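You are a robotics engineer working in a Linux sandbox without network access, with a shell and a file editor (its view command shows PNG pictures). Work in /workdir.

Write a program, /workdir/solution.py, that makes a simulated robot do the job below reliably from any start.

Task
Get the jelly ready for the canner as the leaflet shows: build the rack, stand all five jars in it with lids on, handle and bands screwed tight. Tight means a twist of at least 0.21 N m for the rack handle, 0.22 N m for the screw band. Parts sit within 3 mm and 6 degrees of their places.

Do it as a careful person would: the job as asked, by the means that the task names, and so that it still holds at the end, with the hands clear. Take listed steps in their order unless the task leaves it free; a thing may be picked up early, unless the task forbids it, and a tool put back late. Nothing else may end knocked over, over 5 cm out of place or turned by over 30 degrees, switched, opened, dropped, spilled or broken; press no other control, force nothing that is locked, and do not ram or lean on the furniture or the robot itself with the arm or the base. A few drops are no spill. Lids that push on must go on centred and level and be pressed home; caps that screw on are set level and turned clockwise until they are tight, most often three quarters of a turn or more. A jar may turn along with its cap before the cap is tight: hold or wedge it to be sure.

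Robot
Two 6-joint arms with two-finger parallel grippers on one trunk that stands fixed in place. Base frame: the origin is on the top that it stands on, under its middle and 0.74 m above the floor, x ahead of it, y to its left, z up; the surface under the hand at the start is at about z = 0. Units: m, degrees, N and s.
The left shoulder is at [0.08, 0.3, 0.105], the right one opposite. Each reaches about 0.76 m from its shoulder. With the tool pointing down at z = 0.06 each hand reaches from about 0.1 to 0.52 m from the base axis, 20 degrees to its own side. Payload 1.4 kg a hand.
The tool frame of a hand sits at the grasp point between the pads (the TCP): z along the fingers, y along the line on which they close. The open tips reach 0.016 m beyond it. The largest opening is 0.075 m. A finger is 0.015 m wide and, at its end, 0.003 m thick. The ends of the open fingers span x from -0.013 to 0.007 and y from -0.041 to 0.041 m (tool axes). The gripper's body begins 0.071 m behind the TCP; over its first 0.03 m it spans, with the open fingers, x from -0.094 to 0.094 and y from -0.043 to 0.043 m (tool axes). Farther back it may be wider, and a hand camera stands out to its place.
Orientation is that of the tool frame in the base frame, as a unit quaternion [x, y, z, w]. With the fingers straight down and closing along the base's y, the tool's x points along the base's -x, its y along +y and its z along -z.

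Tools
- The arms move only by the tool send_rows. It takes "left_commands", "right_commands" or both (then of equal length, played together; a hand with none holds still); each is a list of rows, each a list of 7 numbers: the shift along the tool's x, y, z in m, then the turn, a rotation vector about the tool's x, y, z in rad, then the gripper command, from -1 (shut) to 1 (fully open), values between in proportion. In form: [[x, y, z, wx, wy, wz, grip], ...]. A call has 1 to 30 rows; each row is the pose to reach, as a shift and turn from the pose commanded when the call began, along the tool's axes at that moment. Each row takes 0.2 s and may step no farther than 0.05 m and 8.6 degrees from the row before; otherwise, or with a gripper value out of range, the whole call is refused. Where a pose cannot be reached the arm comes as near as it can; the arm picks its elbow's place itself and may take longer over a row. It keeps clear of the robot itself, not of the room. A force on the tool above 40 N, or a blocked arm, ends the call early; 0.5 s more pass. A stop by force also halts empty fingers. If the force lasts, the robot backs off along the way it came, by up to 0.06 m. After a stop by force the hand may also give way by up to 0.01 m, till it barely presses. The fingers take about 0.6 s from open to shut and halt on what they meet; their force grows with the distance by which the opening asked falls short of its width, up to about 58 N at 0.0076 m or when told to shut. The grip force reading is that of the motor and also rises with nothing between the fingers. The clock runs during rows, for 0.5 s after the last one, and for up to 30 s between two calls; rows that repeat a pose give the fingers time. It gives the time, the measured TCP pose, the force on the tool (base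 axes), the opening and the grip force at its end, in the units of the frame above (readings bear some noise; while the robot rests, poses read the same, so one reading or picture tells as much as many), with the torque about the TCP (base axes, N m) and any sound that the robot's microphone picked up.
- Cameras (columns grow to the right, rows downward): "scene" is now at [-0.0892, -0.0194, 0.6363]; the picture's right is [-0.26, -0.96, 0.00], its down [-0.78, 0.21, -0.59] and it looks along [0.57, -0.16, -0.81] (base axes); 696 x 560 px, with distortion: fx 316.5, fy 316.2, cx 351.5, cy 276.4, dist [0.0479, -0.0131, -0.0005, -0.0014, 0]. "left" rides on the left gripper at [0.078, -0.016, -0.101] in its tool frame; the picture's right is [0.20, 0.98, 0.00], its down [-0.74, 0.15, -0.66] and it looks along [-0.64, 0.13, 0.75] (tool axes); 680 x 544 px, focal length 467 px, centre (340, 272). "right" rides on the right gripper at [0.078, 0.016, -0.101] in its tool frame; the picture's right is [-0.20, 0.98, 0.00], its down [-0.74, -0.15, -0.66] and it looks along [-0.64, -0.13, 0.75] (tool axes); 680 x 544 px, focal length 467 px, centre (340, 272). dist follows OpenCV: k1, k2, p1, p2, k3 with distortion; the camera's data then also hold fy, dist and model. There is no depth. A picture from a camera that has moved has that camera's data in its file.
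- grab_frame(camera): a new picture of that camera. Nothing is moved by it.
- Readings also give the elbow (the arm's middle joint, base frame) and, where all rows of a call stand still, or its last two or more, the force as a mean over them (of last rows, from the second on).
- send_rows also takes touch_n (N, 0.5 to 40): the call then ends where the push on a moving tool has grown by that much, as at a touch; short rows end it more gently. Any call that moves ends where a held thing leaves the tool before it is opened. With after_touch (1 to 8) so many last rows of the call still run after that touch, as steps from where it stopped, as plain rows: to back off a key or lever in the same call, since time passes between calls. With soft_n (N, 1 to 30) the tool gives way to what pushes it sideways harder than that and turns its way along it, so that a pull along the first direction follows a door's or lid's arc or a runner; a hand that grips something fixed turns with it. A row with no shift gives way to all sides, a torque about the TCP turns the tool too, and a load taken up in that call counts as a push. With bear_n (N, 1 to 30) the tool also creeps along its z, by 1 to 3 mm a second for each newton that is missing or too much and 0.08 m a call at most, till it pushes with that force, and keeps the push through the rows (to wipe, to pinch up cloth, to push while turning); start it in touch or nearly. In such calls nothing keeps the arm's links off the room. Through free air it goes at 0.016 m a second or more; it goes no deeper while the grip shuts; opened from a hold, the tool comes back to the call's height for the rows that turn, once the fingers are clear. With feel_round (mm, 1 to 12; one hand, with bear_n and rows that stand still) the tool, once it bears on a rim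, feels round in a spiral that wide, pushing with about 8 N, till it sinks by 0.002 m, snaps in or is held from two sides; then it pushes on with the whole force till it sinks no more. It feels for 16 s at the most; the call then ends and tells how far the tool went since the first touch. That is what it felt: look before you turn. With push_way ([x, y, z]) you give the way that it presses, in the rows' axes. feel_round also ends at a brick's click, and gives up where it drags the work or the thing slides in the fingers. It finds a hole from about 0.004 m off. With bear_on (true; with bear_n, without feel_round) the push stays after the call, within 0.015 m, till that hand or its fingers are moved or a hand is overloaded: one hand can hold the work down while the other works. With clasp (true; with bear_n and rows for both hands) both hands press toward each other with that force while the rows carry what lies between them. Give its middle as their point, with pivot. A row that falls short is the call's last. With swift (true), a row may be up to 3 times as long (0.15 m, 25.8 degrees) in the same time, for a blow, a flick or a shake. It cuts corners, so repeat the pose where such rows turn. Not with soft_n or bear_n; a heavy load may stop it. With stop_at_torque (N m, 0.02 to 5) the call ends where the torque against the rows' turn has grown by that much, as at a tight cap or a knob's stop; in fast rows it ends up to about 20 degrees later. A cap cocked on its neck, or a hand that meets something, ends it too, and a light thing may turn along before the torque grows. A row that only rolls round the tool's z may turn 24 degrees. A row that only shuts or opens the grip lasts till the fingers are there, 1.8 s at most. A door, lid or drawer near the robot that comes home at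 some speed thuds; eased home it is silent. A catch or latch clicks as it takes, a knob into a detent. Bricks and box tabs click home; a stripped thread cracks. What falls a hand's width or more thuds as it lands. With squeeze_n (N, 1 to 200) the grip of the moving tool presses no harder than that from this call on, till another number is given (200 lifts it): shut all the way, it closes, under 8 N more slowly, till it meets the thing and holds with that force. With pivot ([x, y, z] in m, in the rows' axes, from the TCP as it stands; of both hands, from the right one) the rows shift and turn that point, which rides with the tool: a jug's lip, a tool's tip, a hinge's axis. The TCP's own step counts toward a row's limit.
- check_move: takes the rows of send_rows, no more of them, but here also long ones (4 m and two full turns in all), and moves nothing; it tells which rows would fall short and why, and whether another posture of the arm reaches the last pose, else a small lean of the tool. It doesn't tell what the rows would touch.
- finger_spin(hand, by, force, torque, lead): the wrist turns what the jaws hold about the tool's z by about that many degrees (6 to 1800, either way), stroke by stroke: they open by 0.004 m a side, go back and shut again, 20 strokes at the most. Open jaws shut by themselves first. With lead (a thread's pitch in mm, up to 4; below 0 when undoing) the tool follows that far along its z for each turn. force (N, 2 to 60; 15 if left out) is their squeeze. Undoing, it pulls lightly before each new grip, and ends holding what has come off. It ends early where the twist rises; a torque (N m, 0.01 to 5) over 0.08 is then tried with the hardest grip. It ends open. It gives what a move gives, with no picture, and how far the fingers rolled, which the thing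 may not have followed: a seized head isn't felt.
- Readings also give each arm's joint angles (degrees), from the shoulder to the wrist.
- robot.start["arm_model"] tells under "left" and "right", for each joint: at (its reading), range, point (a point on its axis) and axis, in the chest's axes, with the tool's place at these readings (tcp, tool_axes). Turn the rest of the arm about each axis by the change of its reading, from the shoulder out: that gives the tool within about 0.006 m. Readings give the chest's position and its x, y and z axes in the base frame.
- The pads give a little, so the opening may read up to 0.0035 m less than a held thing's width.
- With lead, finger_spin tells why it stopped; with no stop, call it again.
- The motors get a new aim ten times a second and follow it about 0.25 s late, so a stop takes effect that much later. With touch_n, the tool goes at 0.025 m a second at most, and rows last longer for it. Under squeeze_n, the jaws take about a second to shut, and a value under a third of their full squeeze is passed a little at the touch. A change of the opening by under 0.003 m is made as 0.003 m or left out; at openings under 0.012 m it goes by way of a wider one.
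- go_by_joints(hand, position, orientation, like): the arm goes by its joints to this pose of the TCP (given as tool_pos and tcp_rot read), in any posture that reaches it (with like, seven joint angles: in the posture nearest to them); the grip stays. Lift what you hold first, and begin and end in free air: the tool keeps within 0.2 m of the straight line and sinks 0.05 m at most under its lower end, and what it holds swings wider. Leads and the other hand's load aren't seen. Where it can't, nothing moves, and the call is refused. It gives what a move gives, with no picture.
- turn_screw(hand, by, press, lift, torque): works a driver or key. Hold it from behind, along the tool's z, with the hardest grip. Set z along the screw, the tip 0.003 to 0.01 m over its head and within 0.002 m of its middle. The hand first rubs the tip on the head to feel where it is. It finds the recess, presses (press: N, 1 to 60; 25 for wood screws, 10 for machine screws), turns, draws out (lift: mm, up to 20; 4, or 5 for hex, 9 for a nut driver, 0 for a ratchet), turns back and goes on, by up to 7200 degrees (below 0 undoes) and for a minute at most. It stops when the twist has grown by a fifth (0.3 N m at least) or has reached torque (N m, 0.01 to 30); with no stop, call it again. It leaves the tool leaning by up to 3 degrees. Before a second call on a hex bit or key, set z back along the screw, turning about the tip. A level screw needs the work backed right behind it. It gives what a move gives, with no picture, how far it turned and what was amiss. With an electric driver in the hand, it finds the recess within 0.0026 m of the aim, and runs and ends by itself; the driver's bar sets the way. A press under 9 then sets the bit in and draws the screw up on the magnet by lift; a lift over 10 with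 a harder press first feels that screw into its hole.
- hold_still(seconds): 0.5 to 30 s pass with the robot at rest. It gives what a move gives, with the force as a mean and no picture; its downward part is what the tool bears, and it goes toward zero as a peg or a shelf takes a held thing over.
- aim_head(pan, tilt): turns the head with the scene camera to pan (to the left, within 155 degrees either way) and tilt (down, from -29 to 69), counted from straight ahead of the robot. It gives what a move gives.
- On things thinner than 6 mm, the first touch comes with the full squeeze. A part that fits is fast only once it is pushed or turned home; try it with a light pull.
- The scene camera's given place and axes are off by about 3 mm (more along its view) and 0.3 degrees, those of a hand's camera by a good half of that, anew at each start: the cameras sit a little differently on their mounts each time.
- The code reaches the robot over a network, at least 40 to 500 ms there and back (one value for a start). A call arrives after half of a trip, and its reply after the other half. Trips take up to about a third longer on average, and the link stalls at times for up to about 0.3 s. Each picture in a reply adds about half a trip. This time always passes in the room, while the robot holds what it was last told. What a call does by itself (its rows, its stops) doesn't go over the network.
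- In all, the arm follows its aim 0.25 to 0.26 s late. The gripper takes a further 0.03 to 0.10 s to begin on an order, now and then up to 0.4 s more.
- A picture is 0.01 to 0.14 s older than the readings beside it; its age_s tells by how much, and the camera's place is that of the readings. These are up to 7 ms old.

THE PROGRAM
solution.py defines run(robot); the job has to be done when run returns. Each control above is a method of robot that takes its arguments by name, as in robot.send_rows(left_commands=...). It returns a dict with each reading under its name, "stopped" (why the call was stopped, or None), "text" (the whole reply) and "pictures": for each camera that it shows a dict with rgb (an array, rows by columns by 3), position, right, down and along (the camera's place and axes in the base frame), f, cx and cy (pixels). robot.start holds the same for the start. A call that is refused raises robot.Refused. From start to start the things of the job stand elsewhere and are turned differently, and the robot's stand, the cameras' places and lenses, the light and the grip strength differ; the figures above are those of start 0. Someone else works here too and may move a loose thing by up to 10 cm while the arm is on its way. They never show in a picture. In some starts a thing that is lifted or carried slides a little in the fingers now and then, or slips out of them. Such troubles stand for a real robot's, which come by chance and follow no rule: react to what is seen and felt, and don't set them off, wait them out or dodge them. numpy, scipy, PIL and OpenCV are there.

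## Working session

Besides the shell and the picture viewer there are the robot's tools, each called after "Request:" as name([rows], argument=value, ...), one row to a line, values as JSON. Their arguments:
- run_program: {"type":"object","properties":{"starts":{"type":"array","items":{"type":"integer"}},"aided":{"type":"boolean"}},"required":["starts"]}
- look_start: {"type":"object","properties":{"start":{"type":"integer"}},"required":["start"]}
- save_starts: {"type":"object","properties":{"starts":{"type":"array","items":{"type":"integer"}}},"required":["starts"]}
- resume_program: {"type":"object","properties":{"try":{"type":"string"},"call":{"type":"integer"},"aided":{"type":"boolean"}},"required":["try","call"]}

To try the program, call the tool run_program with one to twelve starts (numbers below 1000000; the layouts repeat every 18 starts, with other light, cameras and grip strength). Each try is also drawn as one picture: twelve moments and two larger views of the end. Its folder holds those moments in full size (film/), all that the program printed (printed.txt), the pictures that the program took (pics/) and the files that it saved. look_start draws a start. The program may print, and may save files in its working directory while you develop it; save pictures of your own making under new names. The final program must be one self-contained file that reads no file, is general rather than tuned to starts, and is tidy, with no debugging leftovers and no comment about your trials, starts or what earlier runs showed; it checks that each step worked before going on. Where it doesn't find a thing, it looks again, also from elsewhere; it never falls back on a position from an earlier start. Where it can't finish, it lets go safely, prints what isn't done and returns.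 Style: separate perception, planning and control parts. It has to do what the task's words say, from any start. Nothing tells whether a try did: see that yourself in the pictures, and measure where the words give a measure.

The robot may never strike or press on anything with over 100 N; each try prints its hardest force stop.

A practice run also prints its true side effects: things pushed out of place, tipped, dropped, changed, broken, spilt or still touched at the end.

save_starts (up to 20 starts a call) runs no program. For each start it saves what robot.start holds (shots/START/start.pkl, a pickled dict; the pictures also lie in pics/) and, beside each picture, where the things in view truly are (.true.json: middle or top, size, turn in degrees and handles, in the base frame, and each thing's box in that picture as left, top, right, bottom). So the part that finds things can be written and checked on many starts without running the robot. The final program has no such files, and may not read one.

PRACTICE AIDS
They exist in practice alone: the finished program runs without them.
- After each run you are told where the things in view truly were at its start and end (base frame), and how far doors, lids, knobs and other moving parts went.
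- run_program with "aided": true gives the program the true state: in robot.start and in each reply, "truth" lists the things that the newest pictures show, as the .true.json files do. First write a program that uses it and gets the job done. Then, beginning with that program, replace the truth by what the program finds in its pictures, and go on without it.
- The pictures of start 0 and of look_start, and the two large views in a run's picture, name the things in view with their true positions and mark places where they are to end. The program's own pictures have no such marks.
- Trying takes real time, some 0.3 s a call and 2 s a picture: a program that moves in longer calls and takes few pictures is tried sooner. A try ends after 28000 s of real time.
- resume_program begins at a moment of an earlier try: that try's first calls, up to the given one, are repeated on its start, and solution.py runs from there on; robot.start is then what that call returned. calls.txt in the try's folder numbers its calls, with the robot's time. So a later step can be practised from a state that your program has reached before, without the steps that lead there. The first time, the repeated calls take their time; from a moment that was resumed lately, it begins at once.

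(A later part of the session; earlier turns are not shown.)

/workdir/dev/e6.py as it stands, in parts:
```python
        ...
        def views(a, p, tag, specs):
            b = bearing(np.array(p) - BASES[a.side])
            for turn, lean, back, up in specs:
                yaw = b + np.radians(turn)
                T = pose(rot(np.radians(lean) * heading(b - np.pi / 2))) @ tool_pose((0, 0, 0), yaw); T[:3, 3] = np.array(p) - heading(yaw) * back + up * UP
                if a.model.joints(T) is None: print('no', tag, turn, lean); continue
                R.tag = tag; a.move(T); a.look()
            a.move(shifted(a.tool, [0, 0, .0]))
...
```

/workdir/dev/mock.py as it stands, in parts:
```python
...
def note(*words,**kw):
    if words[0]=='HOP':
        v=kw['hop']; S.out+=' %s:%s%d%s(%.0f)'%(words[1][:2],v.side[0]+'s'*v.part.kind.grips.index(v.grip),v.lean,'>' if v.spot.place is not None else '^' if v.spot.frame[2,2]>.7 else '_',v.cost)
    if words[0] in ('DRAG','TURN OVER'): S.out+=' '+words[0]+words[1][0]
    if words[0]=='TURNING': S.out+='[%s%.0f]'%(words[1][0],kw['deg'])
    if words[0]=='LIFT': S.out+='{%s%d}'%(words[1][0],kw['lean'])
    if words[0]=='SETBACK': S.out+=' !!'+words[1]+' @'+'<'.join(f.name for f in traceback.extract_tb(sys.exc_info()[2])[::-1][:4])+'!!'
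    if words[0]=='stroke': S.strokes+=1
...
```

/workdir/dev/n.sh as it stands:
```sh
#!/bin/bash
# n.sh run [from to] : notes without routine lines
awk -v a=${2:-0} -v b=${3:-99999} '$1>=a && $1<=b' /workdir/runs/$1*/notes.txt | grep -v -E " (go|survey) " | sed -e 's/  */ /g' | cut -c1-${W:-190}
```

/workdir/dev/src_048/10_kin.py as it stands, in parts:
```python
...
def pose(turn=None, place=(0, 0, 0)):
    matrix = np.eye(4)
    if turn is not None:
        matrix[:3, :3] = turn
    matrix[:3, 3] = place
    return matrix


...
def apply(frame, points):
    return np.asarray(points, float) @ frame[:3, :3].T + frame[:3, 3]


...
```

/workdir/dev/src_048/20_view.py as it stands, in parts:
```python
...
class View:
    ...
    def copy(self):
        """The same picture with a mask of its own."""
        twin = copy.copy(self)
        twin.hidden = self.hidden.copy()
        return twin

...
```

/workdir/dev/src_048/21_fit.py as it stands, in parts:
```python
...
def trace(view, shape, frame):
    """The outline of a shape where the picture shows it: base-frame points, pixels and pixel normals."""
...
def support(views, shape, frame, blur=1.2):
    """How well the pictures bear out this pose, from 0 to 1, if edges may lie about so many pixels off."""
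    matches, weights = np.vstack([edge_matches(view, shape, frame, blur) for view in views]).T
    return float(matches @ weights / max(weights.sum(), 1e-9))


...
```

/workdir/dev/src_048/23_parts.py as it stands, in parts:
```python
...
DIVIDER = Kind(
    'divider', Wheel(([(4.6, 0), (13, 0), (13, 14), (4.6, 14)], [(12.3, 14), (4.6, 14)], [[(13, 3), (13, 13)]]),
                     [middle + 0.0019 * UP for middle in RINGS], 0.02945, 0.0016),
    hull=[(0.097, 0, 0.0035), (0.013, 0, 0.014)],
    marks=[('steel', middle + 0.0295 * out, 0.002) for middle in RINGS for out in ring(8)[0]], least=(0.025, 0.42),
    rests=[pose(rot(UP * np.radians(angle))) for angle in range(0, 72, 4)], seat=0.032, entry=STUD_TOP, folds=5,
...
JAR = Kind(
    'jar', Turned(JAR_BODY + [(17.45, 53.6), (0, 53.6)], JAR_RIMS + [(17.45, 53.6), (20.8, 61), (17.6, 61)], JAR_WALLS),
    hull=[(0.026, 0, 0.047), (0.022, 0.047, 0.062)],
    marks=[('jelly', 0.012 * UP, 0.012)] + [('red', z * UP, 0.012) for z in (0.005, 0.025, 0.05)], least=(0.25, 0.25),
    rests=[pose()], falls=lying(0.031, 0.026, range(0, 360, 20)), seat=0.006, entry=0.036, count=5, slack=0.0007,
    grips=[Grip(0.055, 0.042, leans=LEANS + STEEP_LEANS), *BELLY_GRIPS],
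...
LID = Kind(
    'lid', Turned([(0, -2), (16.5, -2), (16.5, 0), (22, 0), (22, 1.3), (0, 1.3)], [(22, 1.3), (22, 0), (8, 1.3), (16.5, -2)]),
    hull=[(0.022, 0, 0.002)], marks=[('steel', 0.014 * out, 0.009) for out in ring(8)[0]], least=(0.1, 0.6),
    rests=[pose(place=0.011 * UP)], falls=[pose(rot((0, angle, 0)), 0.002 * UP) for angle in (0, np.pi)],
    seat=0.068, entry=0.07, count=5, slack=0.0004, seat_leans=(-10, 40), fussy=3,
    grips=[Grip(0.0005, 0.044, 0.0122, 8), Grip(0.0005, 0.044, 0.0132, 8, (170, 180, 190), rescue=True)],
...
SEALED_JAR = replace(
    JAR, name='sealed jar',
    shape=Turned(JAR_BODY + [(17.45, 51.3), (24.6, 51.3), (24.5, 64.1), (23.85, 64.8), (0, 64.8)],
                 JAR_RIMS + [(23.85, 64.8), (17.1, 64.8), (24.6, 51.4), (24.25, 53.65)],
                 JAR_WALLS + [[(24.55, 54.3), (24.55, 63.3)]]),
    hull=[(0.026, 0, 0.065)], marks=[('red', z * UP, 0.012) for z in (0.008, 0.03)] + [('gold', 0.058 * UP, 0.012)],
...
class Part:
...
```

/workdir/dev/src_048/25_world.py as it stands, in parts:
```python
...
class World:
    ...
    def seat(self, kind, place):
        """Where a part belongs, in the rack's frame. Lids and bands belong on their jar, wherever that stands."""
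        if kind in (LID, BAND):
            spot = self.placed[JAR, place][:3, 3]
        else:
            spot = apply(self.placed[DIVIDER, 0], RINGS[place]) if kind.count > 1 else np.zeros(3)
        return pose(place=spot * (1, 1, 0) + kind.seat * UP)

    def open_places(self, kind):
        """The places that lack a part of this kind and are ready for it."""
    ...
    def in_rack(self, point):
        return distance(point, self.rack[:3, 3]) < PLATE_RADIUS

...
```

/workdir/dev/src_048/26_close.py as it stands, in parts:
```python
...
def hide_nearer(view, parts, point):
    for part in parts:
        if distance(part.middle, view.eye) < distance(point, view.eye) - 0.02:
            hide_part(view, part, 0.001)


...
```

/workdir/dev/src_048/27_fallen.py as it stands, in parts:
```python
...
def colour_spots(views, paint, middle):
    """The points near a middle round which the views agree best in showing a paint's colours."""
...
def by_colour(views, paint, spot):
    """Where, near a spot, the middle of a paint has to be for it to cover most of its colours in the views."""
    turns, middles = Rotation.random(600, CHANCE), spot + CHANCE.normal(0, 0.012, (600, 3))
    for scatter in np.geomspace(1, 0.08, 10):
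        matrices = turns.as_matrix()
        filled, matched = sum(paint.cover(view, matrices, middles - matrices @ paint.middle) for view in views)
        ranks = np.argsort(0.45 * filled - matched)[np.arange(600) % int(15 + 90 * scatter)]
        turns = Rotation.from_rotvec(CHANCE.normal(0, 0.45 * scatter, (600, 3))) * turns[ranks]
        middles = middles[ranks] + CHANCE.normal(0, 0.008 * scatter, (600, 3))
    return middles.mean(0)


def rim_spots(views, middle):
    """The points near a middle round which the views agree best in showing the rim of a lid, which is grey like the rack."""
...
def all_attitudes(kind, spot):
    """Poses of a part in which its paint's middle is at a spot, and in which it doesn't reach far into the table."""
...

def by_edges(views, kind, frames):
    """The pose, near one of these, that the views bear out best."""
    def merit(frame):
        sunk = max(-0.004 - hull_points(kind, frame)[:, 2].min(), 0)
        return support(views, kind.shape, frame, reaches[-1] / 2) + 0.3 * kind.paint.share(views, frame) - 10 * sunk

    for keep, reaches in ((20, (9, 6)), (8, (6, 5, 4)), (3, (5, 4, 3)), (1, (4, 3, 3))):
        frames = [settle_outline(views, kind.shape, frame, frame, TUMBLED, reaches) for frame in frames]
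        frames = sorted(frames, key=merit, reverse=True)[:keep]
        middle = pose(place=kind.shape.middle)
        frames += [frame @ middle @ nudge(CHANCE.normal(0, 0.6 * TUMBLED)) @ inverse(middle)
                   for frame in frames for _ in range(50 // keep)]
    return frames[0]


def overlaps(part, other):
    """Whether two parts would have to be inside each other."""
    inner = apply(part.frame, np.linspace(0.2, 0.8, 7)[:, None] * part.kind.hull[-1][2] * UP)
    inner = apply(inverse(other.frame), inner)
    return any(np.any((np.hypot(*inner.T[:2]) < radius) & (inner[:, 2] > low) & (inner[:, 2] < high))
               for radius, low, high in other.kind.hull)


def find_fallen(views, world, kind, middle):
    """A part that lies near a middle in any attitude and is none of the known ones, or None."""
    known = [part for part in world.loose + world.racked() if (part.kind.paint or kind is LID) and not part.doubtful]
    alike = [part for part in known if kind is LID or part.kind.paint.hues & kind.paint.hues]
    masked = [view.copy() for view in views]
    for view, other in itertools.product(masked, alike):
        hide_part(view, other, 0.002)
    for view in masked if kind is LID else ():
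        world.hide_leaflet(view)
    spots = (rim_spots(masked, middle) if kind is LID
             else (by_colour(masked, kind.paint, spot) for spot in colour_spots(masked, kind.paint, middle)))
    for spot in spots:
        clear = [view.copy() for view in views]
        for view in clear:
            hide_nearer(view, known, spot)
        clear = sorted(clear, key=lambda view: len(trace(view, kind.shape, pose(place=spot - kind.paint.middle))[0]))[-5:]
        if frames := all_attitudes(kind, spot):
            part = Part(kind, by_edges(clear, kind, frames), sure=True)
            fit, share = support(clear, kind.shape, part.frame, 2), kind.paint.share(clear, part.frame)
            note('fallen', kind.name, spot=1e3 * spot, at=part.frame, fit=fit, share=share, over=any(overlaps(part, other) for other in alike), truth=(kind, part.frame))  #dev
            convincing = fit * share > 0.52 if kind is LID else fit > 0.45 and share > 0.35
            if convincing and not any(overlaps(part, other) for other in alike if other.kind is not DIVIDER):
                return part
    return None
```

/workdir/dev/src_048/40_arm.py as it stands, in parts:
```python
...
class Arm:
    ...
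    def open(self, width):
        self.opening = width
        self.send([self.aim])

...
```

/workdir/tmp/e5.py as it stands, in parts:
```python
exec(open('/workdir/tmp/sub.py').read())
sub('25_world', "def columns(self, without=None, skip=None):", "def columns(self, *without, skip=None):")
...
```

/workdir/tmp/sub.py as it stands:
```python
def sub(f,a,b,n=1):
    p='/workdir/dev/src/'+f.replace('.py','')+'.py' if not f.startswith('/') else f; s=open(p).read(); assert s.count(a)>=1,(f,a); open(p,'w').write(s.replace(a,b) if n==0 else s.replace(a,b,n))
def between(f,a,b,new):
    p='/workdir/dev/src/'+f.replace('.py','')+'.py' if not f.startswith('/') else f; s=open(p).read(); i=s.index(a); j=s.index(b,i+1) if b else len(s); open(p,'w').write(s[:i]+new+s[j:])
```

```bash
cd /workdir; for s in 146 147 148 155; do echo == $s; W=175 dev/n.sh 048_start$s | grep -B5 -A1 "missed the jar" | cut -c1-165; done
```

```text
== 146
 544 #290 p61 SEATED jar place=4 off=(-0.0 -0.1 1.2|0.3 -0.0 0.0) T[jel +3,-0 z6 y56 t0] T[pla -4,-67 z0 y-6 t0]
 544 #291 p62 HOP jar right grip0 lean40 from (470,80,8.0 t0) to 1 (299,-175,6.0 t0) cost 1.6 q[ 43 38 -17 -61 2 2]
 565 #297 p63 locate jar fit=0.71 (471,78,9.1 t0) moved=(1.2 -2.0 1.1|-0.2 -0.1 0.0) T[jel +1,-1 z8 y-90 t0]
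 568 #299 p64 locate jar fit=0.68 (470,77,7.9 t0) moved=(-1.1 -0.1 -1.2|-0.4 0.2 -0.0) T[jel +2,-1 z8 y-90 t0]
 574 #302 p64 shut width=47.60 miss=(0.7 1.2 -0.4|0.1 0.0 -0.0) moved=(1.2 1.4 1.5|0.7 -0.3 -0.0)
 574 #302 p64 SETBACK the fingers missed the jar close_on:2456 < seize:2464 < take:2490 < install:2937 < attempt:3139
 599 #312 p66 plate n=25 moved=(2.1 -1.2 -0.8|-0.3 0.0 -0.4)
 599 #313 p67 HOP jar right grip0 lean30 from (470,77,7.9 t0) to 1 (301,-176,6.0 t0) cost 1.6 q[ 43 49 -41 -38 1 2]
 606 #316 p68 locate jar fit=0.79 (472,78,7.8 t0) moved=(1.3 0.1 -0.1|-0.2 -0.1 -0.0) T[jel +1,-1 z8 y-88 t0]
 608 #318 p69 locate jar fit=0.79 (472,77,8.7 t0) moved=(0.1 -0.9 0.9|-0.3 0.1 -0.0) T[jel +1,+0 z8 y-88 t0]
 614 #321 p69 shut width=50.40 miss=(1.9 1.2 -0.4|0.1 -0.1 0.0) moved=(-1.5 0.1 -2.7|-0.2 -0.0 0.1)
 614 #321 p69 SETBACK the fingers missed the jar close_on:2456 < seize:2464 < take:2490 < install:2937 < attempt:3139
 638 #330 p71 plate n=23 moved=(0.7 0.3 0.2|-0.1 -0.1 0.1)
== 147
 778 #391 p88 SEATED jar place=4 off=(-0.4 -1.7 0.8|-0.2 0.0 0.0) T[jel -2,+1 z6 y-141 t0] T[pla +63,+22 z0 y-109 t0]
 778 #392 p89 HOP jar left grip0 lean-20 from (494,467,8.0 t0) to 3 (334,253,6.0 t0) cost 1.6 q[ 9 38 -19 -23 -20 99]
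 786 #395 p90 locate jar fit=0.71 (492,462,9.8 t0) moved=(-2.0 -5.7 1.8|0.2 -0.1 0.0) T[jel -1,+0 z8 y77 t0]
 788 #397 p91 locate jar fit=0.70 (492,462,9.8 t0) moved=(0.2 0.5 0.1|0.2 -0.2 0.0) T[jel -1,-0 z8 y77 t0]
 792 #399 p91 shut width=50.50 miss=(-0.3 -0.9 -0.2|-0.1 0.1 0.0) moved=(0.1 0.3 -2.8|0.0 0.3 0.0)
 792 #399 p91 SETBACK the fingers missed the jar close_on:2456 < seize:2464 < take:2490 < install:2937 < attempt:3139
 812 #407 p93 plate n=20 moved=(1.3 0.5 0.7|0.1 -0.1 -0.9)
== 148
 692 #356 p74 SEATED jar place=3 off=(0.3 0.2 0.4|0.1 -0.0 0.0) T[jel -1,+1 z6 y84 t0] T[pla -21,-62 z0 y-90 t0]
 692 #357 p75 HOP jar right grip0 lean30 from (489,35,8.0 t0) to 1 (378,-195,6.0 t0) cost 2.5 q[ 38 45 -33 -42 -1 -2]
 714 #362 p76 locate jar fit=0.74 (488,37,9.5 t0) moved=(-0.9 1.2 1.5|0.1 -0.3 -0.0) T[jel -1,-1 z8 y109 t0]
 716 #364 p77 locate jar fit=0.78 (487,37,9.4 t0) moved=(-0.7 0.3 -0.1|0.1 -0.0 -0.0) T[jel -0,-1 z8 y109 t0]
 722 #367 p77 shut width=49.60 miss=(-2.0 -1.2 -4.0|-0.5 0.6 0.1) moved=(-0.9 -1.2 -0.2|-0.2 0.2 -0.0)
 722 #367 p77 SETBACK the fingers missed the jar close_on:2456 < seize:2464 < take:2490 < install:2937 < attempt:3139
 747 #377 p79 plate n=22 moved=(2.5 0.3 0.6|0.0 -0.1 -1.3)
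== 155
 992 #503 p113 SEATED jar place=1 off=(1.0 -1.0 1.1|-0.1 -0.1 0.0) T[jel +0,-2 z6 y25 t0] T[pla -25,-60 z0 y-94 t0]
 992 #504 p114 HOP jar right grip0 lean40 from (503,111,8.0 t0) to 4 (359,-229,6.0 t0) cost 2.4 q[ 43 52 -41 -51 2 3]
 1014 #509 p115 locate jar fit=0.76 (505,108,9.5 t0) moved=(1.5 -3.0 1.5|0.1 0.1 -0.0) T[jel +0,-1 z8 y-84 t0]
 1016 #511 p116 locate jar fit=0.74 (504,108,8.7 t0) moved=(-1.0 0.1 -0.8|-0.0 0.3 0.0) T[jel +1,-1 z8 y-84 t0]
 1021 #514 p116 shut width=50.50 miss=(-1.1 -0.7 -6.9|-0.4 0.5 0.1) moved=(-0.4 -0.3 -0.1|-0.0 0.1 -0.0)
 1021 #514 p116 SETBACK the fingers missed the jar close_on:2456 < seize:2464 < take:2490 < install:2937 < attempt:3139
 1046 #524 p118 plate n=21 moved=(-0.2 0.9 -0.3|0.1 0.1 0.1)
```

```bash
cd /workdir; cat dev/inject.py; cat dev/build.sh; python3 tmp/drops.py '04[4-8]' | cut -c1-200 | tail -50
```

```text
_aim = Hand.aim_at
def aim_at(self, place, spin):
    w = self.world
    if self.cargo.kind is LID and len(w.places(LID)) >= 2 and not getattr(Watch, 'injected', False):
        Watch.injected = True
        rng = np.random.default_rng(int(abs(w.rack[0, 3]) * 1e7))
        mode = rng.choice(['none', 'level', 'flip'], p=[.2, .35, .45])
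        seat = w.rack @ w.seat(LID, place) @ spin; out = unit((seat - w.rack)[:3, 3] * (1, 1, 0)); room = Room(w.columns())
        for k in range(3000 * (mode != 'none')):
            at = seat[:3, 3] + out * rng.uniform(0.02, 0.09) + np.cross(UP, out) * rng.uniform(-.05, .05) + UP * rng.uniform(.015, .05 + k * 3e-5)
            turn = rot(heading(rng.uniform(0, 7)) * np.radians(rng.uniform(100, 150) if mode == 'flip' else rng.uniform(0, 45))) @ rot(UP * rng.uniform(0, 7) * (mode == 'flip'))
            tool = pose(turn @ seat[:3, :3], at) @ inverse(self.cargo.frame)
            if self.mover.crowding(tool, room, .1)[0] == 0:
                self.go(tool); note('INJECT', mode, at=self.carried); self.open(.062); self.shut(8); raise Setback('injected drop')
    return _aim(self, place, spin)
Hand.aim_at = aim_at
#!/bin/bash
# build.sh [final | extra.py]
cd /workdir/dev
if [ "$1" = final ]; then cat src/*.py | grep -v '#dev$' > ../solution.py; else cat src/*.py watch.py $1 > ../solution.py; fi
python3 -m py_compile ../solution.py && python3 -m pyflakes ../solution.py 2>/dev/null | head -20
044 112 660 jar dt54 tool z72 r351 -> r66 z83 tilt2 d292 p80 
044 112 711 jar dt3 tool z103 r372 -> r65 z83 tilt2 d309 p86 pass_through move lift install attempt
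044 113 2082 sealed jar dt4 tool z142 r79 -> r65 z54 tilt57 d30 p272 drive go tighten_band attempt
044 115 2094 sealed jar dt5 tool z147 r69 -> r69 z53 tilt43 d37 p234 drive go tighten_band attempt
044 116 1544 sealed jar dt1 tool z114 r65 -> r66 z78 tilt3 d2 p194 pass_through move lift tighten_band attempt
044 116 2251 sealed jar dt20 tool z172 r129 -> r121 z28 tilt85 d33 p275 drive go aim_at offer put_in
044 119 690 jar dt54 tool z72 r366 -> r234 z31 tilt0 d352 p76 
044 120 165 divider dt2 tool z53 r300 -> r5 z39 tilt0 d305 p24 pass_through move lift install attempt
044 121 1388 jar dt68 tool z74 r348 -> r156 z31 tilt0 d309 p151 
044 127 1595 sealed jar dt20 tool z129 r123 -> r68 z77 tilt4 d55 p202 drive go aim_at offer put_in
046 129 285 handle dt8 tool z178 r1 -> r53 z38 tilt110 d54 p41 pass_through move aim_at offer put_in
046 130 263 handle dt2 tool z130 r130 -> r5 z121 tilt2 d126 p35 pass_through move lift install attempt
046 130 771 jar dt4 tool z158 r169 -> r179 z39 tilt0 d14 p77 drive go aim_at offer put_in
046 130 3011 sealed jar dt20 tool z154 r116 -> r119 z35 tilt11 d10 p330 drive go aim_at offer put_in
046 133 2077 sealed jar dt2 tool z109 r71 -> r67 z80 tilt4 d4 p249 pass_through move lift tighten_band attempt
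046 134 897 jar dt2 tool z103 r407 -> r68 z37 tilt0 d460 p98 pass_through move lift install attempt
046 134 2248 sealed jar dt20 tool z140 r127 -> r125 z26 tilt90 d29 p271 drive go aim_at offer put_in
046 134 2848 lid dt24 tool z167 r72 -> r124 z2 tilt0 d58 p335 drive go set_down recover attempt
046 135 636 jar dt4 tool z92 r155 -> r163 z31 tilt0 d31 p70 drive go aim_at offer put_in
046 135 1432 sealed jar dt2 tool z116 r67 -> r63 z79 tilt3 d5 p162 pass_through move lift tighten_band attempt
046 135 2065 sealed jar dt8 tool z161 r137 -> r231 z26 tilt90 d133 p234 drive go tighten_band attempt
046 137 1720 sealed jar dt3 tool z106 r65 -> r68 z82 tilt3 d3 p175 pass_through move lift tighten_band attempt
047 129 1948 sealed jar dt2 tool z104 r68 -> r175 z54 tilt14 d238 p239 pass_through move lift tighten_band attempt
047 129 2102 sealed jar dt5 tool z150 r131 -> r142 z26 tilt90 d100 p254 drive go aim_at offer put_in
047 130 2506 sealed jar dt3 tool z121 r69 -> r194 z132 tilt35 d233 p265 pass_through move lift tighten_band attempt
047 130 2692 sealed jar dt23 tool z186 r96 -> r154 z26 tilt90 d58 p280 drive go aim_at offer put_in
047 132 3218 band dt2 tool z43 r348 -> r253 z7 tilt0 d245 p377 pass_through move lift install attempt
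047 134 922 lid dt5 tool z94 r206 -> r241 z18 tilt158 d52 p104 drive go aim_at offer put_in
047 134 3366 sealed jar dt3 tool z112 r62 -> r61 z37 tilt0 d1 p396 pass_through move lift tighten_band attempt
047 134 3972 lid dt6 tool z174 r52 -> r106 z7 tilt20 d67 p457 drive go aim_at offer put_in
047 135 807 jar dt2 tool z97 r382 -> r376 z35 tilt12 d7 p91 pass_through move lift install attempt
047 135 1799 band dt4 tool z81 r155 -> r172 z12 tilt13 d25 p203 drive go aim_at offer put_in
047 136 379 handle dt9 tool z98 r90 -> r107 z27 tilt70 d26 p44 drive go set_down install attempt
047 136 1662 handle dt6 tool z79 r189 -> r193 z16 tilt91 d4 p181 drive go set_down install attempt
047 143 2110 sealed jar dt2 tool z127 r196 -> r190 z31 tilt0 d7 p239 withdraw recover attempt
048 146 713 jar dt5 tool z100 r197 -> r234 z46 tilt30 d51 p80 drive go set_down install attempt
048 146 1291 lid dt11 tool z99 r66 -> r70 z70 tilt0 d17 p131 feel_down lay_on offer put_in install
048 146 1672 sealed jar dt3 tool z114 r66 -> r69 z37 tilt0 d4 p175 pass_through move lift tighten_band attempt
048 147 138 spacer dt4 tool z44 r136 -> r132 z9 tilt90 d11 p24 drive go set_down install attempt
048 147 871 jar dt5 tool z104 r320 -> r349 z39 tilt0 d29 p102 drive go set_down install attempt
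048 148 1080 lid dt14 tool z119 r154 -> r3582 z-719 tilt71 d3432 p110 drive go aim_at offer put_in
048 154 537 jar dt4 tool z112 r197 -> r248 z39 tilt0 d60 p71 drive go aim_at aim_at offer
048 154 1244 lid dt2 tool z30 r178 -> r162 z2 tilt180 d33 p150 pass_through move lift turn_over rescue
048 155 308 handle dt5 tool z154 r99 -> r82 z36 tilt107 d94 p45 drive go aim_at aim_at offer
048 157 1309 lid dt66 tool z22 r185 -> r189 z2 tilt180 d5 p135 
048 157 1520 lid dt210 tool z20 r189 -> r201 z2 tilt180 d11 p149 
048 157 2593 sealed jar dt3 tool z33 r174 -> r66 z37 tilt0 d124 p251 pass_through move lift turn_over rescue
048 157 2699 sealed jar dt2 tool z32 r170 -> r66 z37 tilt0 d121 p262 pass_through move lift turn_over rescue
048 157 2863 sealed jar dt2 tool z36 r172 -> r66 z37 tilt0 d121 p283 pass_through move lift turn_over rescue
048 157 2964 sealed jar dt103 tool z22 r177 -> r66 z37 tilt0 d126 p294 
```

```bash
cd /workdir; cat dev/src/31_plan.py
```

```text
# ---------------------------------------------------------------------------
# Planning: grasps, and the hops by which a part gets to its place
# ---------------------------------------------------------------------------

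CROWDING_COSTS = (0, 0.7, 2.5, 7)
HOP_COST = 3.0
APPROACH, HOVER, TURNING_PLAY, DRAG_OPENING = 0.06, 0.016, 0.01, 0.013
BAND_TILT, TWIST, FIRST_TURN = np.radians([10, 33, 70])
END_FOR_END = pose(rot((0, np.pi, 0)), 0.026 * UP)    # the spacer is the same either way up


@dataclass
class Spot:
    """A pose for a part: its place in the rack if that has a number, else somewhere outside it."""

    frame: np.ndarray
    place: int = None
    cost: float = 0.0
    empty: bool = True    # the part is yet to be lowered onto it
    above: float = 0.0    # how far that pose lies over the one in which the part comes to rest


@dataclass
class Hop:
    """One arm takes a part, which lies at `frame`, and brings it to a spot."""

    part: Part
    frame: np.ndarray
    side: str
    grip: Grip
    lean: float
    tool: np.ndarray
    spot: Spot
    cost: float


def grasp(grip, lean, phase=0):
    """The tool's pose in the frame of a part that it holds."""
    return backed(tool_pose(grip.height * UP, np.radians(phase), np.radians(lean)), grip.depth)


def turned(tool, frame, angle):
    """The tool's pose after the part at `frame` has been turned about its axis."""
    return frame @ pose(rot(UP * angle)) @ inverse(frame) @ tool


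def tipped(tool, centre, angle):
    """The tool's pose when it leans farther by turning about a point."""
    return pose(rot(-angle * tool[:3, 1]), centre) @ shifted(tool, -centre)


def lifted(frame, tool):
    """The tool's pose after it has lifted a part from where it stood or lay."""
    return backed(tool, 0, 0.025) if abs(frame[2, 2]) > 0.7 else backed(tool, 0.02, 0.012)


def picking_poses(frame, tool):
    return [backed(tool, 0, 0.004), backed(tool, APPROACH), backed(tool, APPROACH / 2), lifted(frame, tool)]


def seating_poses(kind, frame, tool):
    poses = [backed(tool, 0, 0.002), backed(tool, 0, kind.entry - kind.seat + HOVER), backed(tool, 0.035)]
    if kind is HANDLE:
        poses += [backed(turned(tool, frame, -FIRST_TURN * part), 0, 0.005) for part in (0.35, 0.7, 1.05)]
    if kind is BAND:
        poses.append(backed(tipped(tool, frame[:3, 3], BAND_TILT), 0, 0.01))
    return poses


def strain(q, tool):
    """How awkward a posture is."""
    spare = np.minimum(q - JOINT_LOW, JOINT_HIGH - q)
    return 0.25 * q[5] ** 2 + 0.6 * q[4] ** 2 + 3 * tool[2, 1] ** 2 + 5 * np.sum(np.maximum(0.25 - spare, 0))


def stance(model, kind, grip, spot, hold, room):
    """The cost and the tool pose of the best way round to hold a part so at a spot."""
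    mover, options, best = Mover(model, grip.opening, looking=True), [], (np.inf, None)
    for k in range(kind.folds):
        tool = spot.frame @ pose(rot(UP * 2 * np.pi * k / kind.folds)) @ hold
        if abs(tool[2, 1]) < 0.52 and (q := model.joints(tool, 0.07)) is not None:
            if not spot.empty or shoulder_lever(model.side, q, spot.frame[:3, 3]) > 0.12:
                options.append((strain(q, tool), k, tool))
    for cost, _, tool in sorted(options):
        worst = 0
        for passed in picking_poses(spot.frame, tool) if spot.place is None else seating_poses(kind, spot.frame, tool):
            if worst >= len(CROWDING_COSTS) or cost + CROWDING_COSTS[worst] >= best[0]:
                break
            worst = max(worst, mover.crowding(passed, room, 0.04)[0])
        if worst < len(CROWDING_COSTS) and cost + CROWDING_COSTS[worst] < best[0]:
            best = cost + CROWDING_COSTS[worst], tool
    return best


def parked(side):
    """A pose in which an arm hides nothing of the work from the head."""
    return forward(side, np.radians([112 * np.sign(BASES[side][1]), 10, -15, -15, 0, 0]))


def first_reached(model, tools):
    """Yields the first of these poses that the arm can take with ease, if there is one."""
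    for tool in tools:
        if (q := model.joints(tool, 0.05)) is not None and leeway(model.side, q - model.offset) > 0.018:
            yield tool
            return


def lookouts(model):
    """Poses from which a hand's camera sees the table, first of all what the arm's base hides from the head."""
    base, outward = BASES[model.side], np.sign(BASES[model.side][1])
    for radius, height, turn, lean in ((0.125, 0.11, 0.55, -0.17), (0.22, 0.15, 0, -0.05), (0.3, 0.19, 0, 0.3)):
        for swing in np.radians([55, 5, -45]) * outward:
            tools = (tool_pose(base + (radius + more) * heading(swing) + height * UP, swing + turn * outward, lean + more)
                     for more in np.arange(0, 0.1, 0.01))
            yield from first_reached(model, tools)


def plate_lookouts(model, middle):
    """Unlike postures in which a hand's camera sees the plate."""
    toward, far = bearing(middle - BASES[model.side]), distance(middle, BASES[model.side])
    for turn, back, height, lean in ((0, 0.14, 0.17, 10), (-55, 0.08, 0.16, 12), (-30, 0.04, 0.15, 25), (0, 0.18, 0.21, 25),
                                     (30, 0.04, 0.15, 25), (55, 0.08, 0.16, 12), (0, 0.08, 0.14, 5)):
        yaw = toward + np.radians(turn) * min(1, 0.3 / far) ** 1.5
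        tools = (pose(rot(np.radians(lean + 40 * more) * heading(toward - np.pi / 2)) @ tool_pose(0, yaw)[:3, :3],
                      middle - (back + more) * heading(yaw) + height * UP) for more in np.arange(0, 0.3, 0.01))
        yield from first_reached(model, tools)


class Planner:
    def __init__(self, world, models, shunned):
        self.world, self.models, self.shunned = world, models, shunned

    def seat_room(self, kind, place):
        """The room without what belongs in this place."""
        return Room(self.world.columns(skip=place) if kind.count > 1 else self.world.columns(kind))

    def free_points(self, room, radius, count):
        """Level spots near the rack that have free space of this radius and more round them."""
        world, sides = self.world, [mat[1, 3] for mat in self.world.mats]
        points = np.array([(x, y, 0) for x in np.arange(0.13, world.leaflet[0, 3] - 0.05, 0.015)
                           for y in np.arange(min(sides) - 0.1, max(sides) + 0.1, 0.015)])
        from_rack = np.hypot(*(points - world.rack[:3, 3])[:, :2].T)
        spare = np.minimum(room.clearance(points, MAT_TOP), from_rack - PLATE_RADIUS) - radius
        chosen = []
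        for k in np.argsort(from_rack - 2 * np.minimum(spare, 0.05)):
            if (len(chosen) < count and spare[k] > 0.02 and abs(world.inside_mat(points[k])) > min(radius, 0.045) + 0.02
                    and all(distance(points[k], other) > 0.065 for other in chosen)):
                chosen.append(points[k] + world.ground(points[k]) * UP)
        return chosen

    def rests(self, part, room):
        """Spots where a part may be set down on its way. A lid is best taken up again from a puck."""
        kind = part.kind
        if kind is LID:
            spots = [Spot(pose(place=puck * (1, 1, 0) + (PUCK_TOP + 0.002) * UP)) for puck in self.world.pucks
                     if all(distance(puck, other.middle) > 0.045 for other in self.world.loose if other is not part)]
            points = self.free_points(room, 0.022, 12)
            return spots + [Spot(shifted(rest, point), cost=6) for point in points for rest in LID.falls]
        spots = [Spot(pose(place=point), cost=2 * (kind is HANDLE))
                 for point in self.free_points(room, kind.hull[0][0], 14)]
        if kind in (SPACER, HANDLE) or kind.falls and kind in self.world.upset:
            half, radius = kind.hull[-1][2] / 2, max(map(first, kind.hull))
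            spots += [Spot(shifted(rest, point), cost=1 + 4 * bool(kind.falls))
                      for point in self.free_points(room, max(half, radius) + 0.01, 5)
                      for rest in lying(half, radius, range(0, 360, 45))]
        lost = [ghost for ghost in self.world.ghosts + self.world.pardoned if ghost.kind is kind]
        return [replace(spot, cost=spot.cost + 3 * Part(kind, spot.frame).near(lost, 0.03)) for spot in spots]

    def nearest_rest(self, side, cargo, grip):
        """The best spot for setting down what a hand holds, from a little height if the hand is in the way, or None."""
        room, hold = Room(self.world.columns()), inverse(cargo.frame)
        for above in (0, 0.008, 0.02):
            spots = [replace(spot, frame=shifted(spot.frame, above * UP), above=above) for spot in self.rests(cargo, room)]
            costs = [stance(self.models[side], cargo.kind, grip, spot, hold, room)[0] + spot.cost for spot in spots]
            if min(costs, default=np.inf) < np.inf:
                return spots[np.argmin(costs)]
        return None

    def holds(self, kind, spot, room):
        """For each arm and grasp, the cost and the tool pose of holding a part at this spot."""
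        found, grips = {}, [grip for grip in kind.grips if not grip.rescue or kind in self.world.upset]
        for side, grip in itertools.product(SIDES, grips if spot.place is None else grips[:1]):
            if distance(spot.frame[:3, 3], BASES[side]) > 0.72:
                continue
            for lean, phase in itertools.product(grip.leans, range(0, 360 // kind.folds, 12)):
                hold = grasp(grip, lean, phase)
                if (kind.shape.contains(apply(hold, hand_points(side, grip.width + 0.003))).any()
                        or spot.place is not None and not kind.seat_leans[0] <= lean <= kind.seat_leans[1]):
                    continue
                cost, tool = stance(self.models[side], kind, grip, spot, hold, room)
                if tool is not None:
                    slant = np.arccos(min(-tool[2, 2], 1)) if spot.place is None else kind.fussy * np.radians(lean)
                    found[side, grip, lean, phase] = cost + spot.cost + slant ** 2 + self.shunned[kind, side, lean], tool
        return found

    def next_hop(self, kind, places):
        """The first hop of the cheapest way to get one of the loose parts of a kind into one of these places."""
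        parts = self.world.lying_about(kind)
        rooms = {part: Room(self.world.columns(part)) for part in parts}
        picks = [(part, frame, self.holds(kind, Spot(frame, empty=False), rooms[part])) for part in parts
                 for frame in [part.frame] + [part.frame @ END_FOR_END] * (kind is SPACER)]
        picks, onward = [pick for pick in picks if pick[2] and (kind is not LID or pick[1][2, 2] > 0)], {}
        picks = [pick for pick in picks if self.world.in_rack(pick[0].middle)] or picks
        for place in places:
            spot = Spot(self.world.rack @ self.world.seat(kind, place), place)
            self.merge(onward, spot, self.holds(kind, spot, self.seat_room(kind, place)), 0)
        best = self.cheapest(picks, onward)
        if not picks or best and best.cost < 2 * HOP_COST:
            return best
        part = min(picks, key=lambda pick: min(map(first, pick[2].values())))[0]
        rests = [(spot, self.holds(kind, spot, rooms[part])) for spot in self.rests(part, rooms[part])]
        for _ in range(3):
            before = dict(onward)
            for spot, holds in rests:
                rest = min((cost + before[key][0] for key, (cost, _) in holds.items() if key in before), default=np.inf)
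                self.merge(onward, spot, holds, rest + HOP_COST)
        by_rests = self.cheapest([pick for pick in picks if pick[0] is part], onward)
        return min(filter(None, (best, by_rests)), key=lambda hop: hop.cost, default=None)

    @staticmethod
    def merge(onward, spot, holds, rest):
        """Notes this spot as the one to go to with each grasp for which it is the cheapest so far."""
        for key, (cost, _) in holds.items():
            if cost + rest < onward.get(key, (np.inf,))[0]:
                onward[key] = cost + rest, spot

    @staticmethod
    def cheapest(picks, onward):
        hops = [Hop(part, frame, *key[:3], tool, onward[key][1], cost + onward[key][0])
                for part, frame, holds in picks for key, (cost, tool) in holds.items() if key in onward]
        return min(hops, key=lambda hop: hop.cost, default=None)

    def turning(self, kind, place, frame):
        """The arm, lean, tool pose and angle for the longest clockwise strokes on a part in the rack, or None."""
        room, grip, options, step = self.seat_room(kind, place), kind.grips[0], [], np.pi / 18
        for side, lean in itertools.product(SIDES, LEANS):
            mover, looker = (Mover(self.models[side], grip.width + TURNING_PLAY, None, looking) for looking in (0, 1))
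            tools = [turned(frame @ grasp(grip, lean), frame, -k * step) for k in range(36)]
            crowding = np.array([mover.crowding(tool, room, 0.07)[0] for tool in tools])
            for start, tool in enumerate(tools):
                at_start = max(looker.crowding(backed(tool, back), room, 0.07)[0] for back in (0.01, 0.025))
                for count in range(3, 19 if kind is HANDLE else 10):
                    if (worst := max(at_start, np.roll(crowding, -start)[:count + 1].max())) >= len(CROWDING_COSTS):
                        break
                    middle = tools[(start + count // 2) % 36]
                    cost = (25 / count + CROWDING_COSTS[int(worst)] + 2 * np.radians(lean) ** 2
                            + strain(mover.model.joints(middle), middle) + 3 * self.shunned[kind, place, side, lean])
                    options.append((cost, side, lean, tool, count * step))
        return min(options, key=first)[1:] if options else None

    def lifts(self, place):
        """The arms, leans and tool poses that can take a sealed jar out of its ring, the best first."""
        spot = Spot(self.world.rack @ self.world.placed[SEALED_JAR, place], place)
        holds = self.holds(SEALED_JAR, spot, self.seat_room(SEALED_JAR, place))
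        return [(side, lean, tool) for (side, _, lean, _), (_, tool) in sorted(holds.items(), key=lambda h: h[1][0])]

    def meeting(self, side, held, room):
        """Where one hand can twist a jar's band while the other holds its glass.

        Returns the first one's pose and the other's in the jar's frame, or None."""
        other, width = opposite(side), SEALED_JAR.grips[0].width + TURNING_PLAY
        twister, bare = Mover(self.models[side], width, Part(SEALED_JAR, held)), Mover(self.models[side], width)
        holder, best = Mover(self.models[other], FULL_OPENING), (0.012, None)
        for z, tilt, x, y in itertools.product((0.08, 0.11, 0.14), (35, 50), (0.2, 0.16, 0.24, 0.28),
                                               (0.06, 0.12, 0, -0.06)):
            foot = np.array([x, np.sign(BASES[side][1]) * y, z])
            toward = bearing(foot - BASES[other])
            jar = pose(rot(np.radians(tilt) * heading(toward + np.pi / 2)), foot)
            for lean in (85, 70):
                hold = jar @ grasp(GLASS_GRIP, lean + tilt, np.degrees(toward))
                crowding, q = holder.crowding(hold, room, 0.15)
                if crowding or holder.crowding(backed(hold, APPROACH), room, 0.1)[0]:
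                    continue
                body = cKDTree(holder.body(hold, q))
                for spin in np.radians(range(0, 360, 20)):
                    tools = [turned(jar @ inverse(held), jar, spin - angle) for angle in (0, TWIST / 2, TWIST)]
                    states = [twister.crowding(tool, room, 0.1) for tool in tools]
                    if not any(crowding for crowding, _ in states):
                        arms = np.vstack([bare.body(tool, q) for tool, (_, q) in zip(tools, states)])
                        between = min(body.query(arms, distance_upper_bound=0.04)[0].min(), 0.04)
                        best = max(best, (between, (tools[0], inverse(tools[0] @ held) @ hold)), key=first)
            if best[0] > 0.026:
                break
        return best[1]



    def best_pick(self, part):
        """The arm, grip and tool pose that are best for taking a part up, wherever it goes then, or None."""
        holds = self.holds(part.kind, Spot(part.frame, empty=False), Room(self.world.columns(part)))
        options = [(cost, side, grip, tool) for (side, grip, *_), (cost, tool) in holds.items()]
        return min(options, key=first)[1:] if options else None

    def passing(self, side, lid):
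        """Where a hand can hold out its lid so that the other, which faces it, grips it crosswise.

        Returns the first one's pose and the other's in the lid's frame, or None."""
        giver, taker = Mover(self.models[side], FULL_OPENING, lid), Mover(self.models[opposite(side)], FULL_OPENING)
        room, hold, options = Room(self.world.columns()), inverse(lid.frame), []
        for x, z, yaw, spin, half in itertools.product((0.22, 0.28, 0.34), (0.2, 0.27), (65, 90, 115), range(0, 360, 30), (0, 180)):
            turn = Rotation.from_euler('ZYZ', (-np.sign(BASES[side][1]) * yaw, 90, spin), degrees=True).as_matrix()
            frame, other = pose(turn, (x, 0, z)), grasp(PASSING_GRIP, 0, np.degrees(bearing(hold[:3, 1])) + half)
            poses = [(mover, backed(frame @ tool, back)) for mover, tool in ((giver, hold), (taker, other))
                     for back in (0, APPROACH)]
            states = [(*mover.crowding(tool, room, 0.1), tool) for mover, tool in poses]
            if not any(map(first, states)):
                options.append((sum(strain(q, tool) for _, q, tool in states), frame @ hold, other))
        return min(options, key=first)[1:] if options else None

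    def drag(self, lid):
        """The arm, the pose with its fingertips on a lid and the shift that draws that into the open, or None."""
        world, options = self.world, []
        rings = [(middle, 0.031, JAR.entry) for middle in apply(world.rack @ world.placed[DIVIDER, 0], RINGS)]
        room = Room(world.columns(lid, DIVIDER) + rings)
        shifts = np.vstack([ring(24)[0] * length for length in (0.05, 0.07)])
        ways = lid.middle + np.linspace(0, 1, 9)[:, None, None] * shifts
        free = np.minimum(room.clearance(ways, world.ground(lid.middle)), 0.045)
        gains = (free.mean(0) - free[0]) * (free.min(0) > np.minimum(free[0], 0.022) - 0.003)
        for k, side, lean, edge in itertools.product(np.argsort(-gains)[:4], SIDES, range(-45, 46, 15), (0.007, 0.014)):
            mover = Mover(self.models[side], DRAG_OPENING)
            for yaw in np.radians(range(0, 360, 20)) if gains[k] > 0.004 else ():
                tool = backed(tool_pose(lid.middle + edge * unit(shifts[k]), yaw, np.radians(lean)), FINGERTIP[2])
                passed = [backed(tool, APPROACH), backed(tool, 0, 0.008), backed(shifted(tool, shifts[k]), 0, 0.008)]
                states = [mover.crowding(end, room, 0.05) for end in passed]
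                if (worst := max(map(first, states))) < len(CROWDING_COSTS):
                    cost = CROWDING_COSTS[worst] + strain(states[1][1], tool) + np.radians(lean) ** 2
                    options.append((cost + 100 * (edge - gains[k]), side, tool, shifts[k]))
        return min(options, key=first)[1:] if options else None
```

```bash
cd /workdir; cat > tmp/e1.py <<'E'
exec(open('/workdir/tmp/sub.py').read())
sub('27_fallen.py','''    """Where, near a spot, the middle of a paint has to be for it to cover most of its colours in the views."""''',
'''    """Where, near a spot, the middle of a paint has to be for it to cover most of its colours in the views."""''')
sub('27_fallen.py','''    return middles.mean(0)
''','''    return middles.mean(0) if np.linalg.norm(middles.mean(0) - spot) < 0.04 else spot
''')
sub('27_fallen.py','''def by_edges(views''','''def hunches(views, world, kind, middle):
    """Sets of poses that a part near a middle may have. Over the rack, a jar has most likely fallen into an open place."""
    for place in world.open_places(kind) if kind in (JAR, SEALED_JAR) and world.in_rack(middle) else ():
        if kind.paint.share(views, seat := world.rack @ world.seat(kind, place)) > 0.3:
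            yield [seat]
    spots = (rim_spots(views, middle) if kind is LID
             else (by_colour(views, kind.paint, spot) for spot in colour_spots(views, kind.paint, middle)))
    yield from filter(None, (all_attitudes(kind, spot) for spot in spots))


def by_edges(views''')
between('27_fallen.py','''    spots = (rim_spots(masked, middle) if kind is LID''',None,'''    for frames in hunches(masked, world, kind, middle):
        spot, clear = apply(frames[0], kind.paint.middle), [view.copy() for view in views]
        for view in clear:
            hide_nearer(view, known, spot)
        clear = sorted(clear, key=lambda view: len(trace(view, kind.shape, pose(place=spot - kind.paint.middle))[0]))[-5:]
        part = Part(kind, by_edges(clear, kind, frames), sure=True)
        fit, share = support(clear, kind.shape, part.frame, 2), kind.paint.share(clear, part.frame)
        note('fallen', kind.name, spot=1e3 * spot, at=part.frame, fit=fit, share=share, over=any(overlaps(part, other) for other in alike), truth=(kind, part.frame))  #dev
        convincing = fit * share > 0.52 if kind is LID else fit > 0.45 and share > 0.35
        if convincing and not any(overlaps(part, other) for other in alike if other.kind is not DIVIDER):
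            return part
    return None


''')
E
python3 tmp/e1.py; tail -25 dev/src/27_fallen.py | head -12
for r in runs/04[678]_start*; do b=$(basename $r); W=200 dev/n.sh $b | grep " fallen " | grep -v "fallen lid" | awk -v b=$b '{print b, $3, $5, $0}' | sed 's/ [0-9]* #[0-9]* p[0-9]* fallen//' | cut -c1-190; done | grep -v start146.*sealed | head -60
```

```text
def find_fallen(views, world, kind, middle):
    """A part that lies near a middle in any attitude and is none of the known ones, or None."""
    known = [part for part in world.loose + world.racked() if (part.kind.paint or kind is LID) and not part.doubtful]
    alike = [part for part in known if kind is LID or part.kind.paint.hues & kind.paint.hues]
    masked = [view.copy() for view in views]
    for view, other in itertools.product(masked, alike):
        hide_part(view, other, 0.002)
    for view in masked if kind is LID else ():
        world.hide_leaflet(view)
    for frames in hunches(masked, world, kind, middle):
046_start130 p86 (442,13,43.7  (442,13,43.7 t127) covers=[1.3 4.0 3.9 1.3 1.8 0.6 1.2 1.2 3.4 3.7 1.2 1.4 0.4 1.1] T[jel -2,-2 z8 y121 t0]
046_start130 p103 (442,12,44.5  (442,12,44.5 t127) covers=[1.7 4.0 3.9 1.5 1.6 0.9 1.4 1.6 3.4 3.5 1.4 1.2 0.7 1.3] T[jel -2,-2 z8 y121 t0]
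046_start130 p113 (440,12,45.4  (440,12,45.4 t126) covers=[1.2 4.1 3.9 1.3 2.3 0.5 1.0 1.1 3.4 3.6 1.2 1.7 0.4 1.0] T[jel -1,-2 z8 y121 t0]
046_start130 p121 (473,34,53.7  (473,34,53.7 t153) covers=[1.8 4.3 4.4 1.4 1.8 0.7 1.4 1.7 3.4 3.8 1.2 1.6 0.5 1.1] T[jel -2,-1 z8 y121 t0]
046_start130 p142 (440,13,44.8  (440,13,44.8 t127) covers=[1.4 4.0 4.0 1.3 2.1 0.6 1.4 1.3 3.4 3.7 1.2 1.6 0.4 1.3] T[jel -1,-1 z8 y121 t0]
046_start130 p161 (438,12,44.7  (438,12,44.7 t120) covers=[1.5 4.1 3.9 1.3 2.3 0.7 1.1 1.4 3.3 3.7 1.3 1.7 0.5 0.9] T[jel -1,-1 z8 y121 t0]
046_start130 p337 (153,-183,38.0  (153,-183,38.0 t28) covers=[0.00 0.00 0.00 0.00 0.00 0.00 0.00 0.00 0.00 0.00 0.00 0.00 0.00 0.00] T[jel +77,+93 z-2 y145 t11]
046_start132 p134 (189,82,25.1  (189,82,25.1 t59) covers=[0.00 0.00 0.00 0.00 0.00 0.00 0.00 0.00 0.00 0.00 0.00 0.00 0.00 0.00] T[jel +145,-132 z6 y-173 t0]
046_start133 p60 (141,-365,80.6  (141,-365,80.6 t133) covers=[0.00 0.00 0.00 0.00 0.00 0.00 0.00 0.00 0.00 0.00] T[jel +322,+298 z0 y70 t0]
046_start134 p104 (162,120,28.9  (162,120,28.9 t39) covers=[0.00 0.00 0.00 0.00 0.00 0.00 0.00 0.00 0.00 0.00 0.00 0.00] T[jel +204,+65 z6 y-161 t0]
046_start134 p117 (157,116,13.8  (157,116,13.8 t40) covers=[0.00 0.00 0.00 0.00 0.00 0.00 0.00 0.00 0.00 0.00 0.00 0.00] T[jel +134,+94 z6 y-104 t0]
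046_start134 p135 (209,62,94.0  (209,62,94.0 t150) covers=[0.00 0.00 0.00 0.00 0.00 0.00 0.00 0.00 0.00 0.00 0.00 0.00] T[jel +78,+150 z6 y-104 t0]
046_start134 p277 (272,136,19.7  (272,136,19.7 t77) covers=[7.3 0.6 6.4 0.0 1.9 10.3 5.6 0.5 4.4 0.0 1.3 8.0] T[jel -5,+5 z-11 y91 t90]
046_start135 p76 (461,-117,2.3  (461,-117,2.3 t3) covers=[3.1 4.2 0.0 5.5 5.4 4.4 2.9 3.9 0.0 5.1 4.9 4.1] T[jel -1,-1 z0 y65 t0]
046_start135 p93 (108,-238,55.9  (108,-238,55.9 t99) covers=[0.00 0.00 0.00 0.00 0.00 0.00 0.00 0.00 0.00 0.00 0.00 0.00] T[jel +103,+76 z6 y-168 t0]
046_start135 p240 (174,25,99.0  (174,25,99.0 t68) covers=[0.00 0.00 0.00 0.00 0.00 0.00 0.00 0.00 0.00 0.00 0.00 0.00] T[jel -81,-169 z-5 y-165 t90]
046_start135 p326 (137,20,54.3  (137,20,54.3 t105) covers=[0.00 0.00 0.00 0.00 0.00 0.00 0.00 0.00 0.00 0.00 0.00 0.00] T[ban +110,-90 z57 y4 t0]
046_start135 p334 (146,-264,47.0  (146,-264,47.0 t93) covers=[0.00 0.00 0.00 0.00 0.00 0.00 0.00 0.00 0.00 0.00 0.00 0.00] T[ban +163,+77 z57 y-8 t0]
046_start135 p344 (157,-240,42.0  (157,-240,42.0 t108) covers=[0.00 0.00 0.00 0.00 0.00 0.00 0.00 0.00 0.00 0.00 0.00 0.00] T[ban +158,+59 z57 y-8 t0]
046_start135 p352 (137,-288,19.4  (137,-288,19.4 t150) covers=[0.00 0.00 0.00 0.00 0.00 0.00 0.00 0.00 0.00 0.00 0.00 0.00] T[ban +170,+111 z57 y-8 t0]
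047_start129 p248 sealed  sealed jar spot=[630.2 193.6 117.3] (596,181,112.7 t95) fit=0.49 share=0.05 over=False T[jel -191,-8 z6 y98 t0]
047_start129 p248 sealed  sealed jar spot=[450.7 178.2 38.4] (459,177,9.9 t23) fit=0.58 share=0.46 over=False T[jel -11,+4 z6 y98 t0]
047_start129 p263 sealed  sealed jar spot=[257.0 111.1 23.5] (276,87,25.5 t90) fit=0.78 share=0.79 over=False T[jel -1,+0 z-11 y-145 t90]
047_start130 p274 sealed  sealed jar spot=[373.9 -185.0 35.8] (370,-183,7.1 t1) fit=0.79 share=0.50 over=False T[jel -2,-3 z6 y119 t0]
047_start130 p287 sealed  sealed jar spot=[204.7 -156.9 25.3] (234,-145,24.4 t90) fit=0.65 share=0.79 over=False T[jel -1,-2 z-11 y112 t90]
047_start132 p384 band  band spot=[124.9 -356.5 12.9] (125,-366,3.9 t0) fit=0.81 share=0.56 over=False T[ban +226,+187 z57 y-149 t0]
047_start134 p405 sealed  sealed jar spot=[369.5 191.6 38.2] (365,193,6.7 t1) fit=0.72 share=0.54 over=False T[jel -3,+3 z6 y145 t0]
047_start135 p100 jar  jar spot=[532.2 162.0 39.5] (528,161,5.6 t12) fit=0.70 share=0.86 over=False T[jel -2,-3 z-3 y-29 t12]
047_start135 p212 band  band spot=[237.4 20.7 12.4] (238,23,5.7 t14) fit=0.79 share=0.72 over=False T[ban -3,-2 z-1 y-100 t13]
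047_start136 p42 handle  handle spot=[203.7 -100.8 14.0] (239,-195,10.2 t87) fit=0.64 share=0.68 over=False T[han +0,-2 z-14 y-155 t86]
047_start136 p52 handle  handle spot=[363.3 -232.2 40.8] (288,-288,8.6 t71) fit=0.69 share=0.74 over=False T[han +3,-0 z-13 y142 t70]
047_start136 p85 handle  handle spot=[486.5 -269.3 14.2] (447,-361,17.9 t92) fit=0.63 share=0.82 over=False T[han +4,+1 z-4 y-22 t90]
047_start136 p104 handle  handle spot=[479.5 -259.6 14.2] (454,-357,8.9 t84) fit=0.64 share=0.81 over=False T[han +4,+1 z-8 y141 t86]
047_start136 p118 handle  handle spot=[312.1 -269.2 17.1] (341,-363,9.2 t86) fit=0.68 share=0.86 over=False T[han +3,-0 z-14 y12 t86]
047_start136 p132 handle  handle spot=[327.0 -268.5 15.2] (353,-363,9.0 t86) fit=0.68 share=0.80 over=False T[han +2,-1 z-8 y-141 t86]
047_start136 p146 handle  handle spot=[350.9 -267.0 19.9] (358,-365,7.2 t82) fit=0.67 share=0.77 over=False T[han +3,+0 z-12 y-160 t83]
047_start136 p160 handle  handle spot=[379.8 -278.4 15.2] (302,-340,9.5 t87) fit=0.67 share=0.78 over=False T[han +4,+0 z-14 y-55 t86]
047_start136 p179 handle  handle spot=[463.0 -258.6 12.5] (447,-358,6.9 t87) fit=0.65 share=0.77 over=False T[han +0,+2 z-13 y-10 t85]
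047_start136 p190 handle  handle spot=[488.0 -289.8 11.8] (447,-381,16.0 t91) fit=0.67 share=0.83 over=False T[han +2,+1 z-2 y-23 t91]
047_start143 p248 sealed  sealed jar spot=[204.3 -8.1 32.5] (204,-8,1.4 t1) fit=0.74 share=0.57 over=False T[jel +1,+2 z0 y-70 t0]
048_start146 p89 jar  jar spot=[401.4 99.6 46.3] (398,86,20.6 t30) fit=0.72 share=0.83 over=False T[jel +1,-2 z6 y-114 t30]
048_start147 p111 jar  jar spot=[494.8 527.7 31.0] (493,526,9.9 t0) fit=0.79 share=0.81 over=False T[jel -1,+1 z8 y158 t0]
048_start150 p262 band  band spot=[128.8 -365.9 11.2] (128,-370,2.5 t1) fit=0.80 share=0.51 over=False T[ban +283,+189 z57 y-42 t0]
048_start154 p80 jar  jar spot=[476.7 80.5 23.0] (475,81,8.0 t1) fit=0.72 share=0.68 over=False T[jel -2,-3 z8 y-72 t0]
048_start155 p54 handle  handle spot=[288.0 -122.6 23.0] (229,-196,52.4 t108) fit=0.71 share=0.61 over=False T[han +0,-1 z-2 y-11 t107]
048_start156 p263 jar  jar spot=[565.1 91.3 124.7] (558,116,136.6 t106) fit=0.39 share=0.02 over=False T[jel -241,-2 z6 y-102 t0]
```

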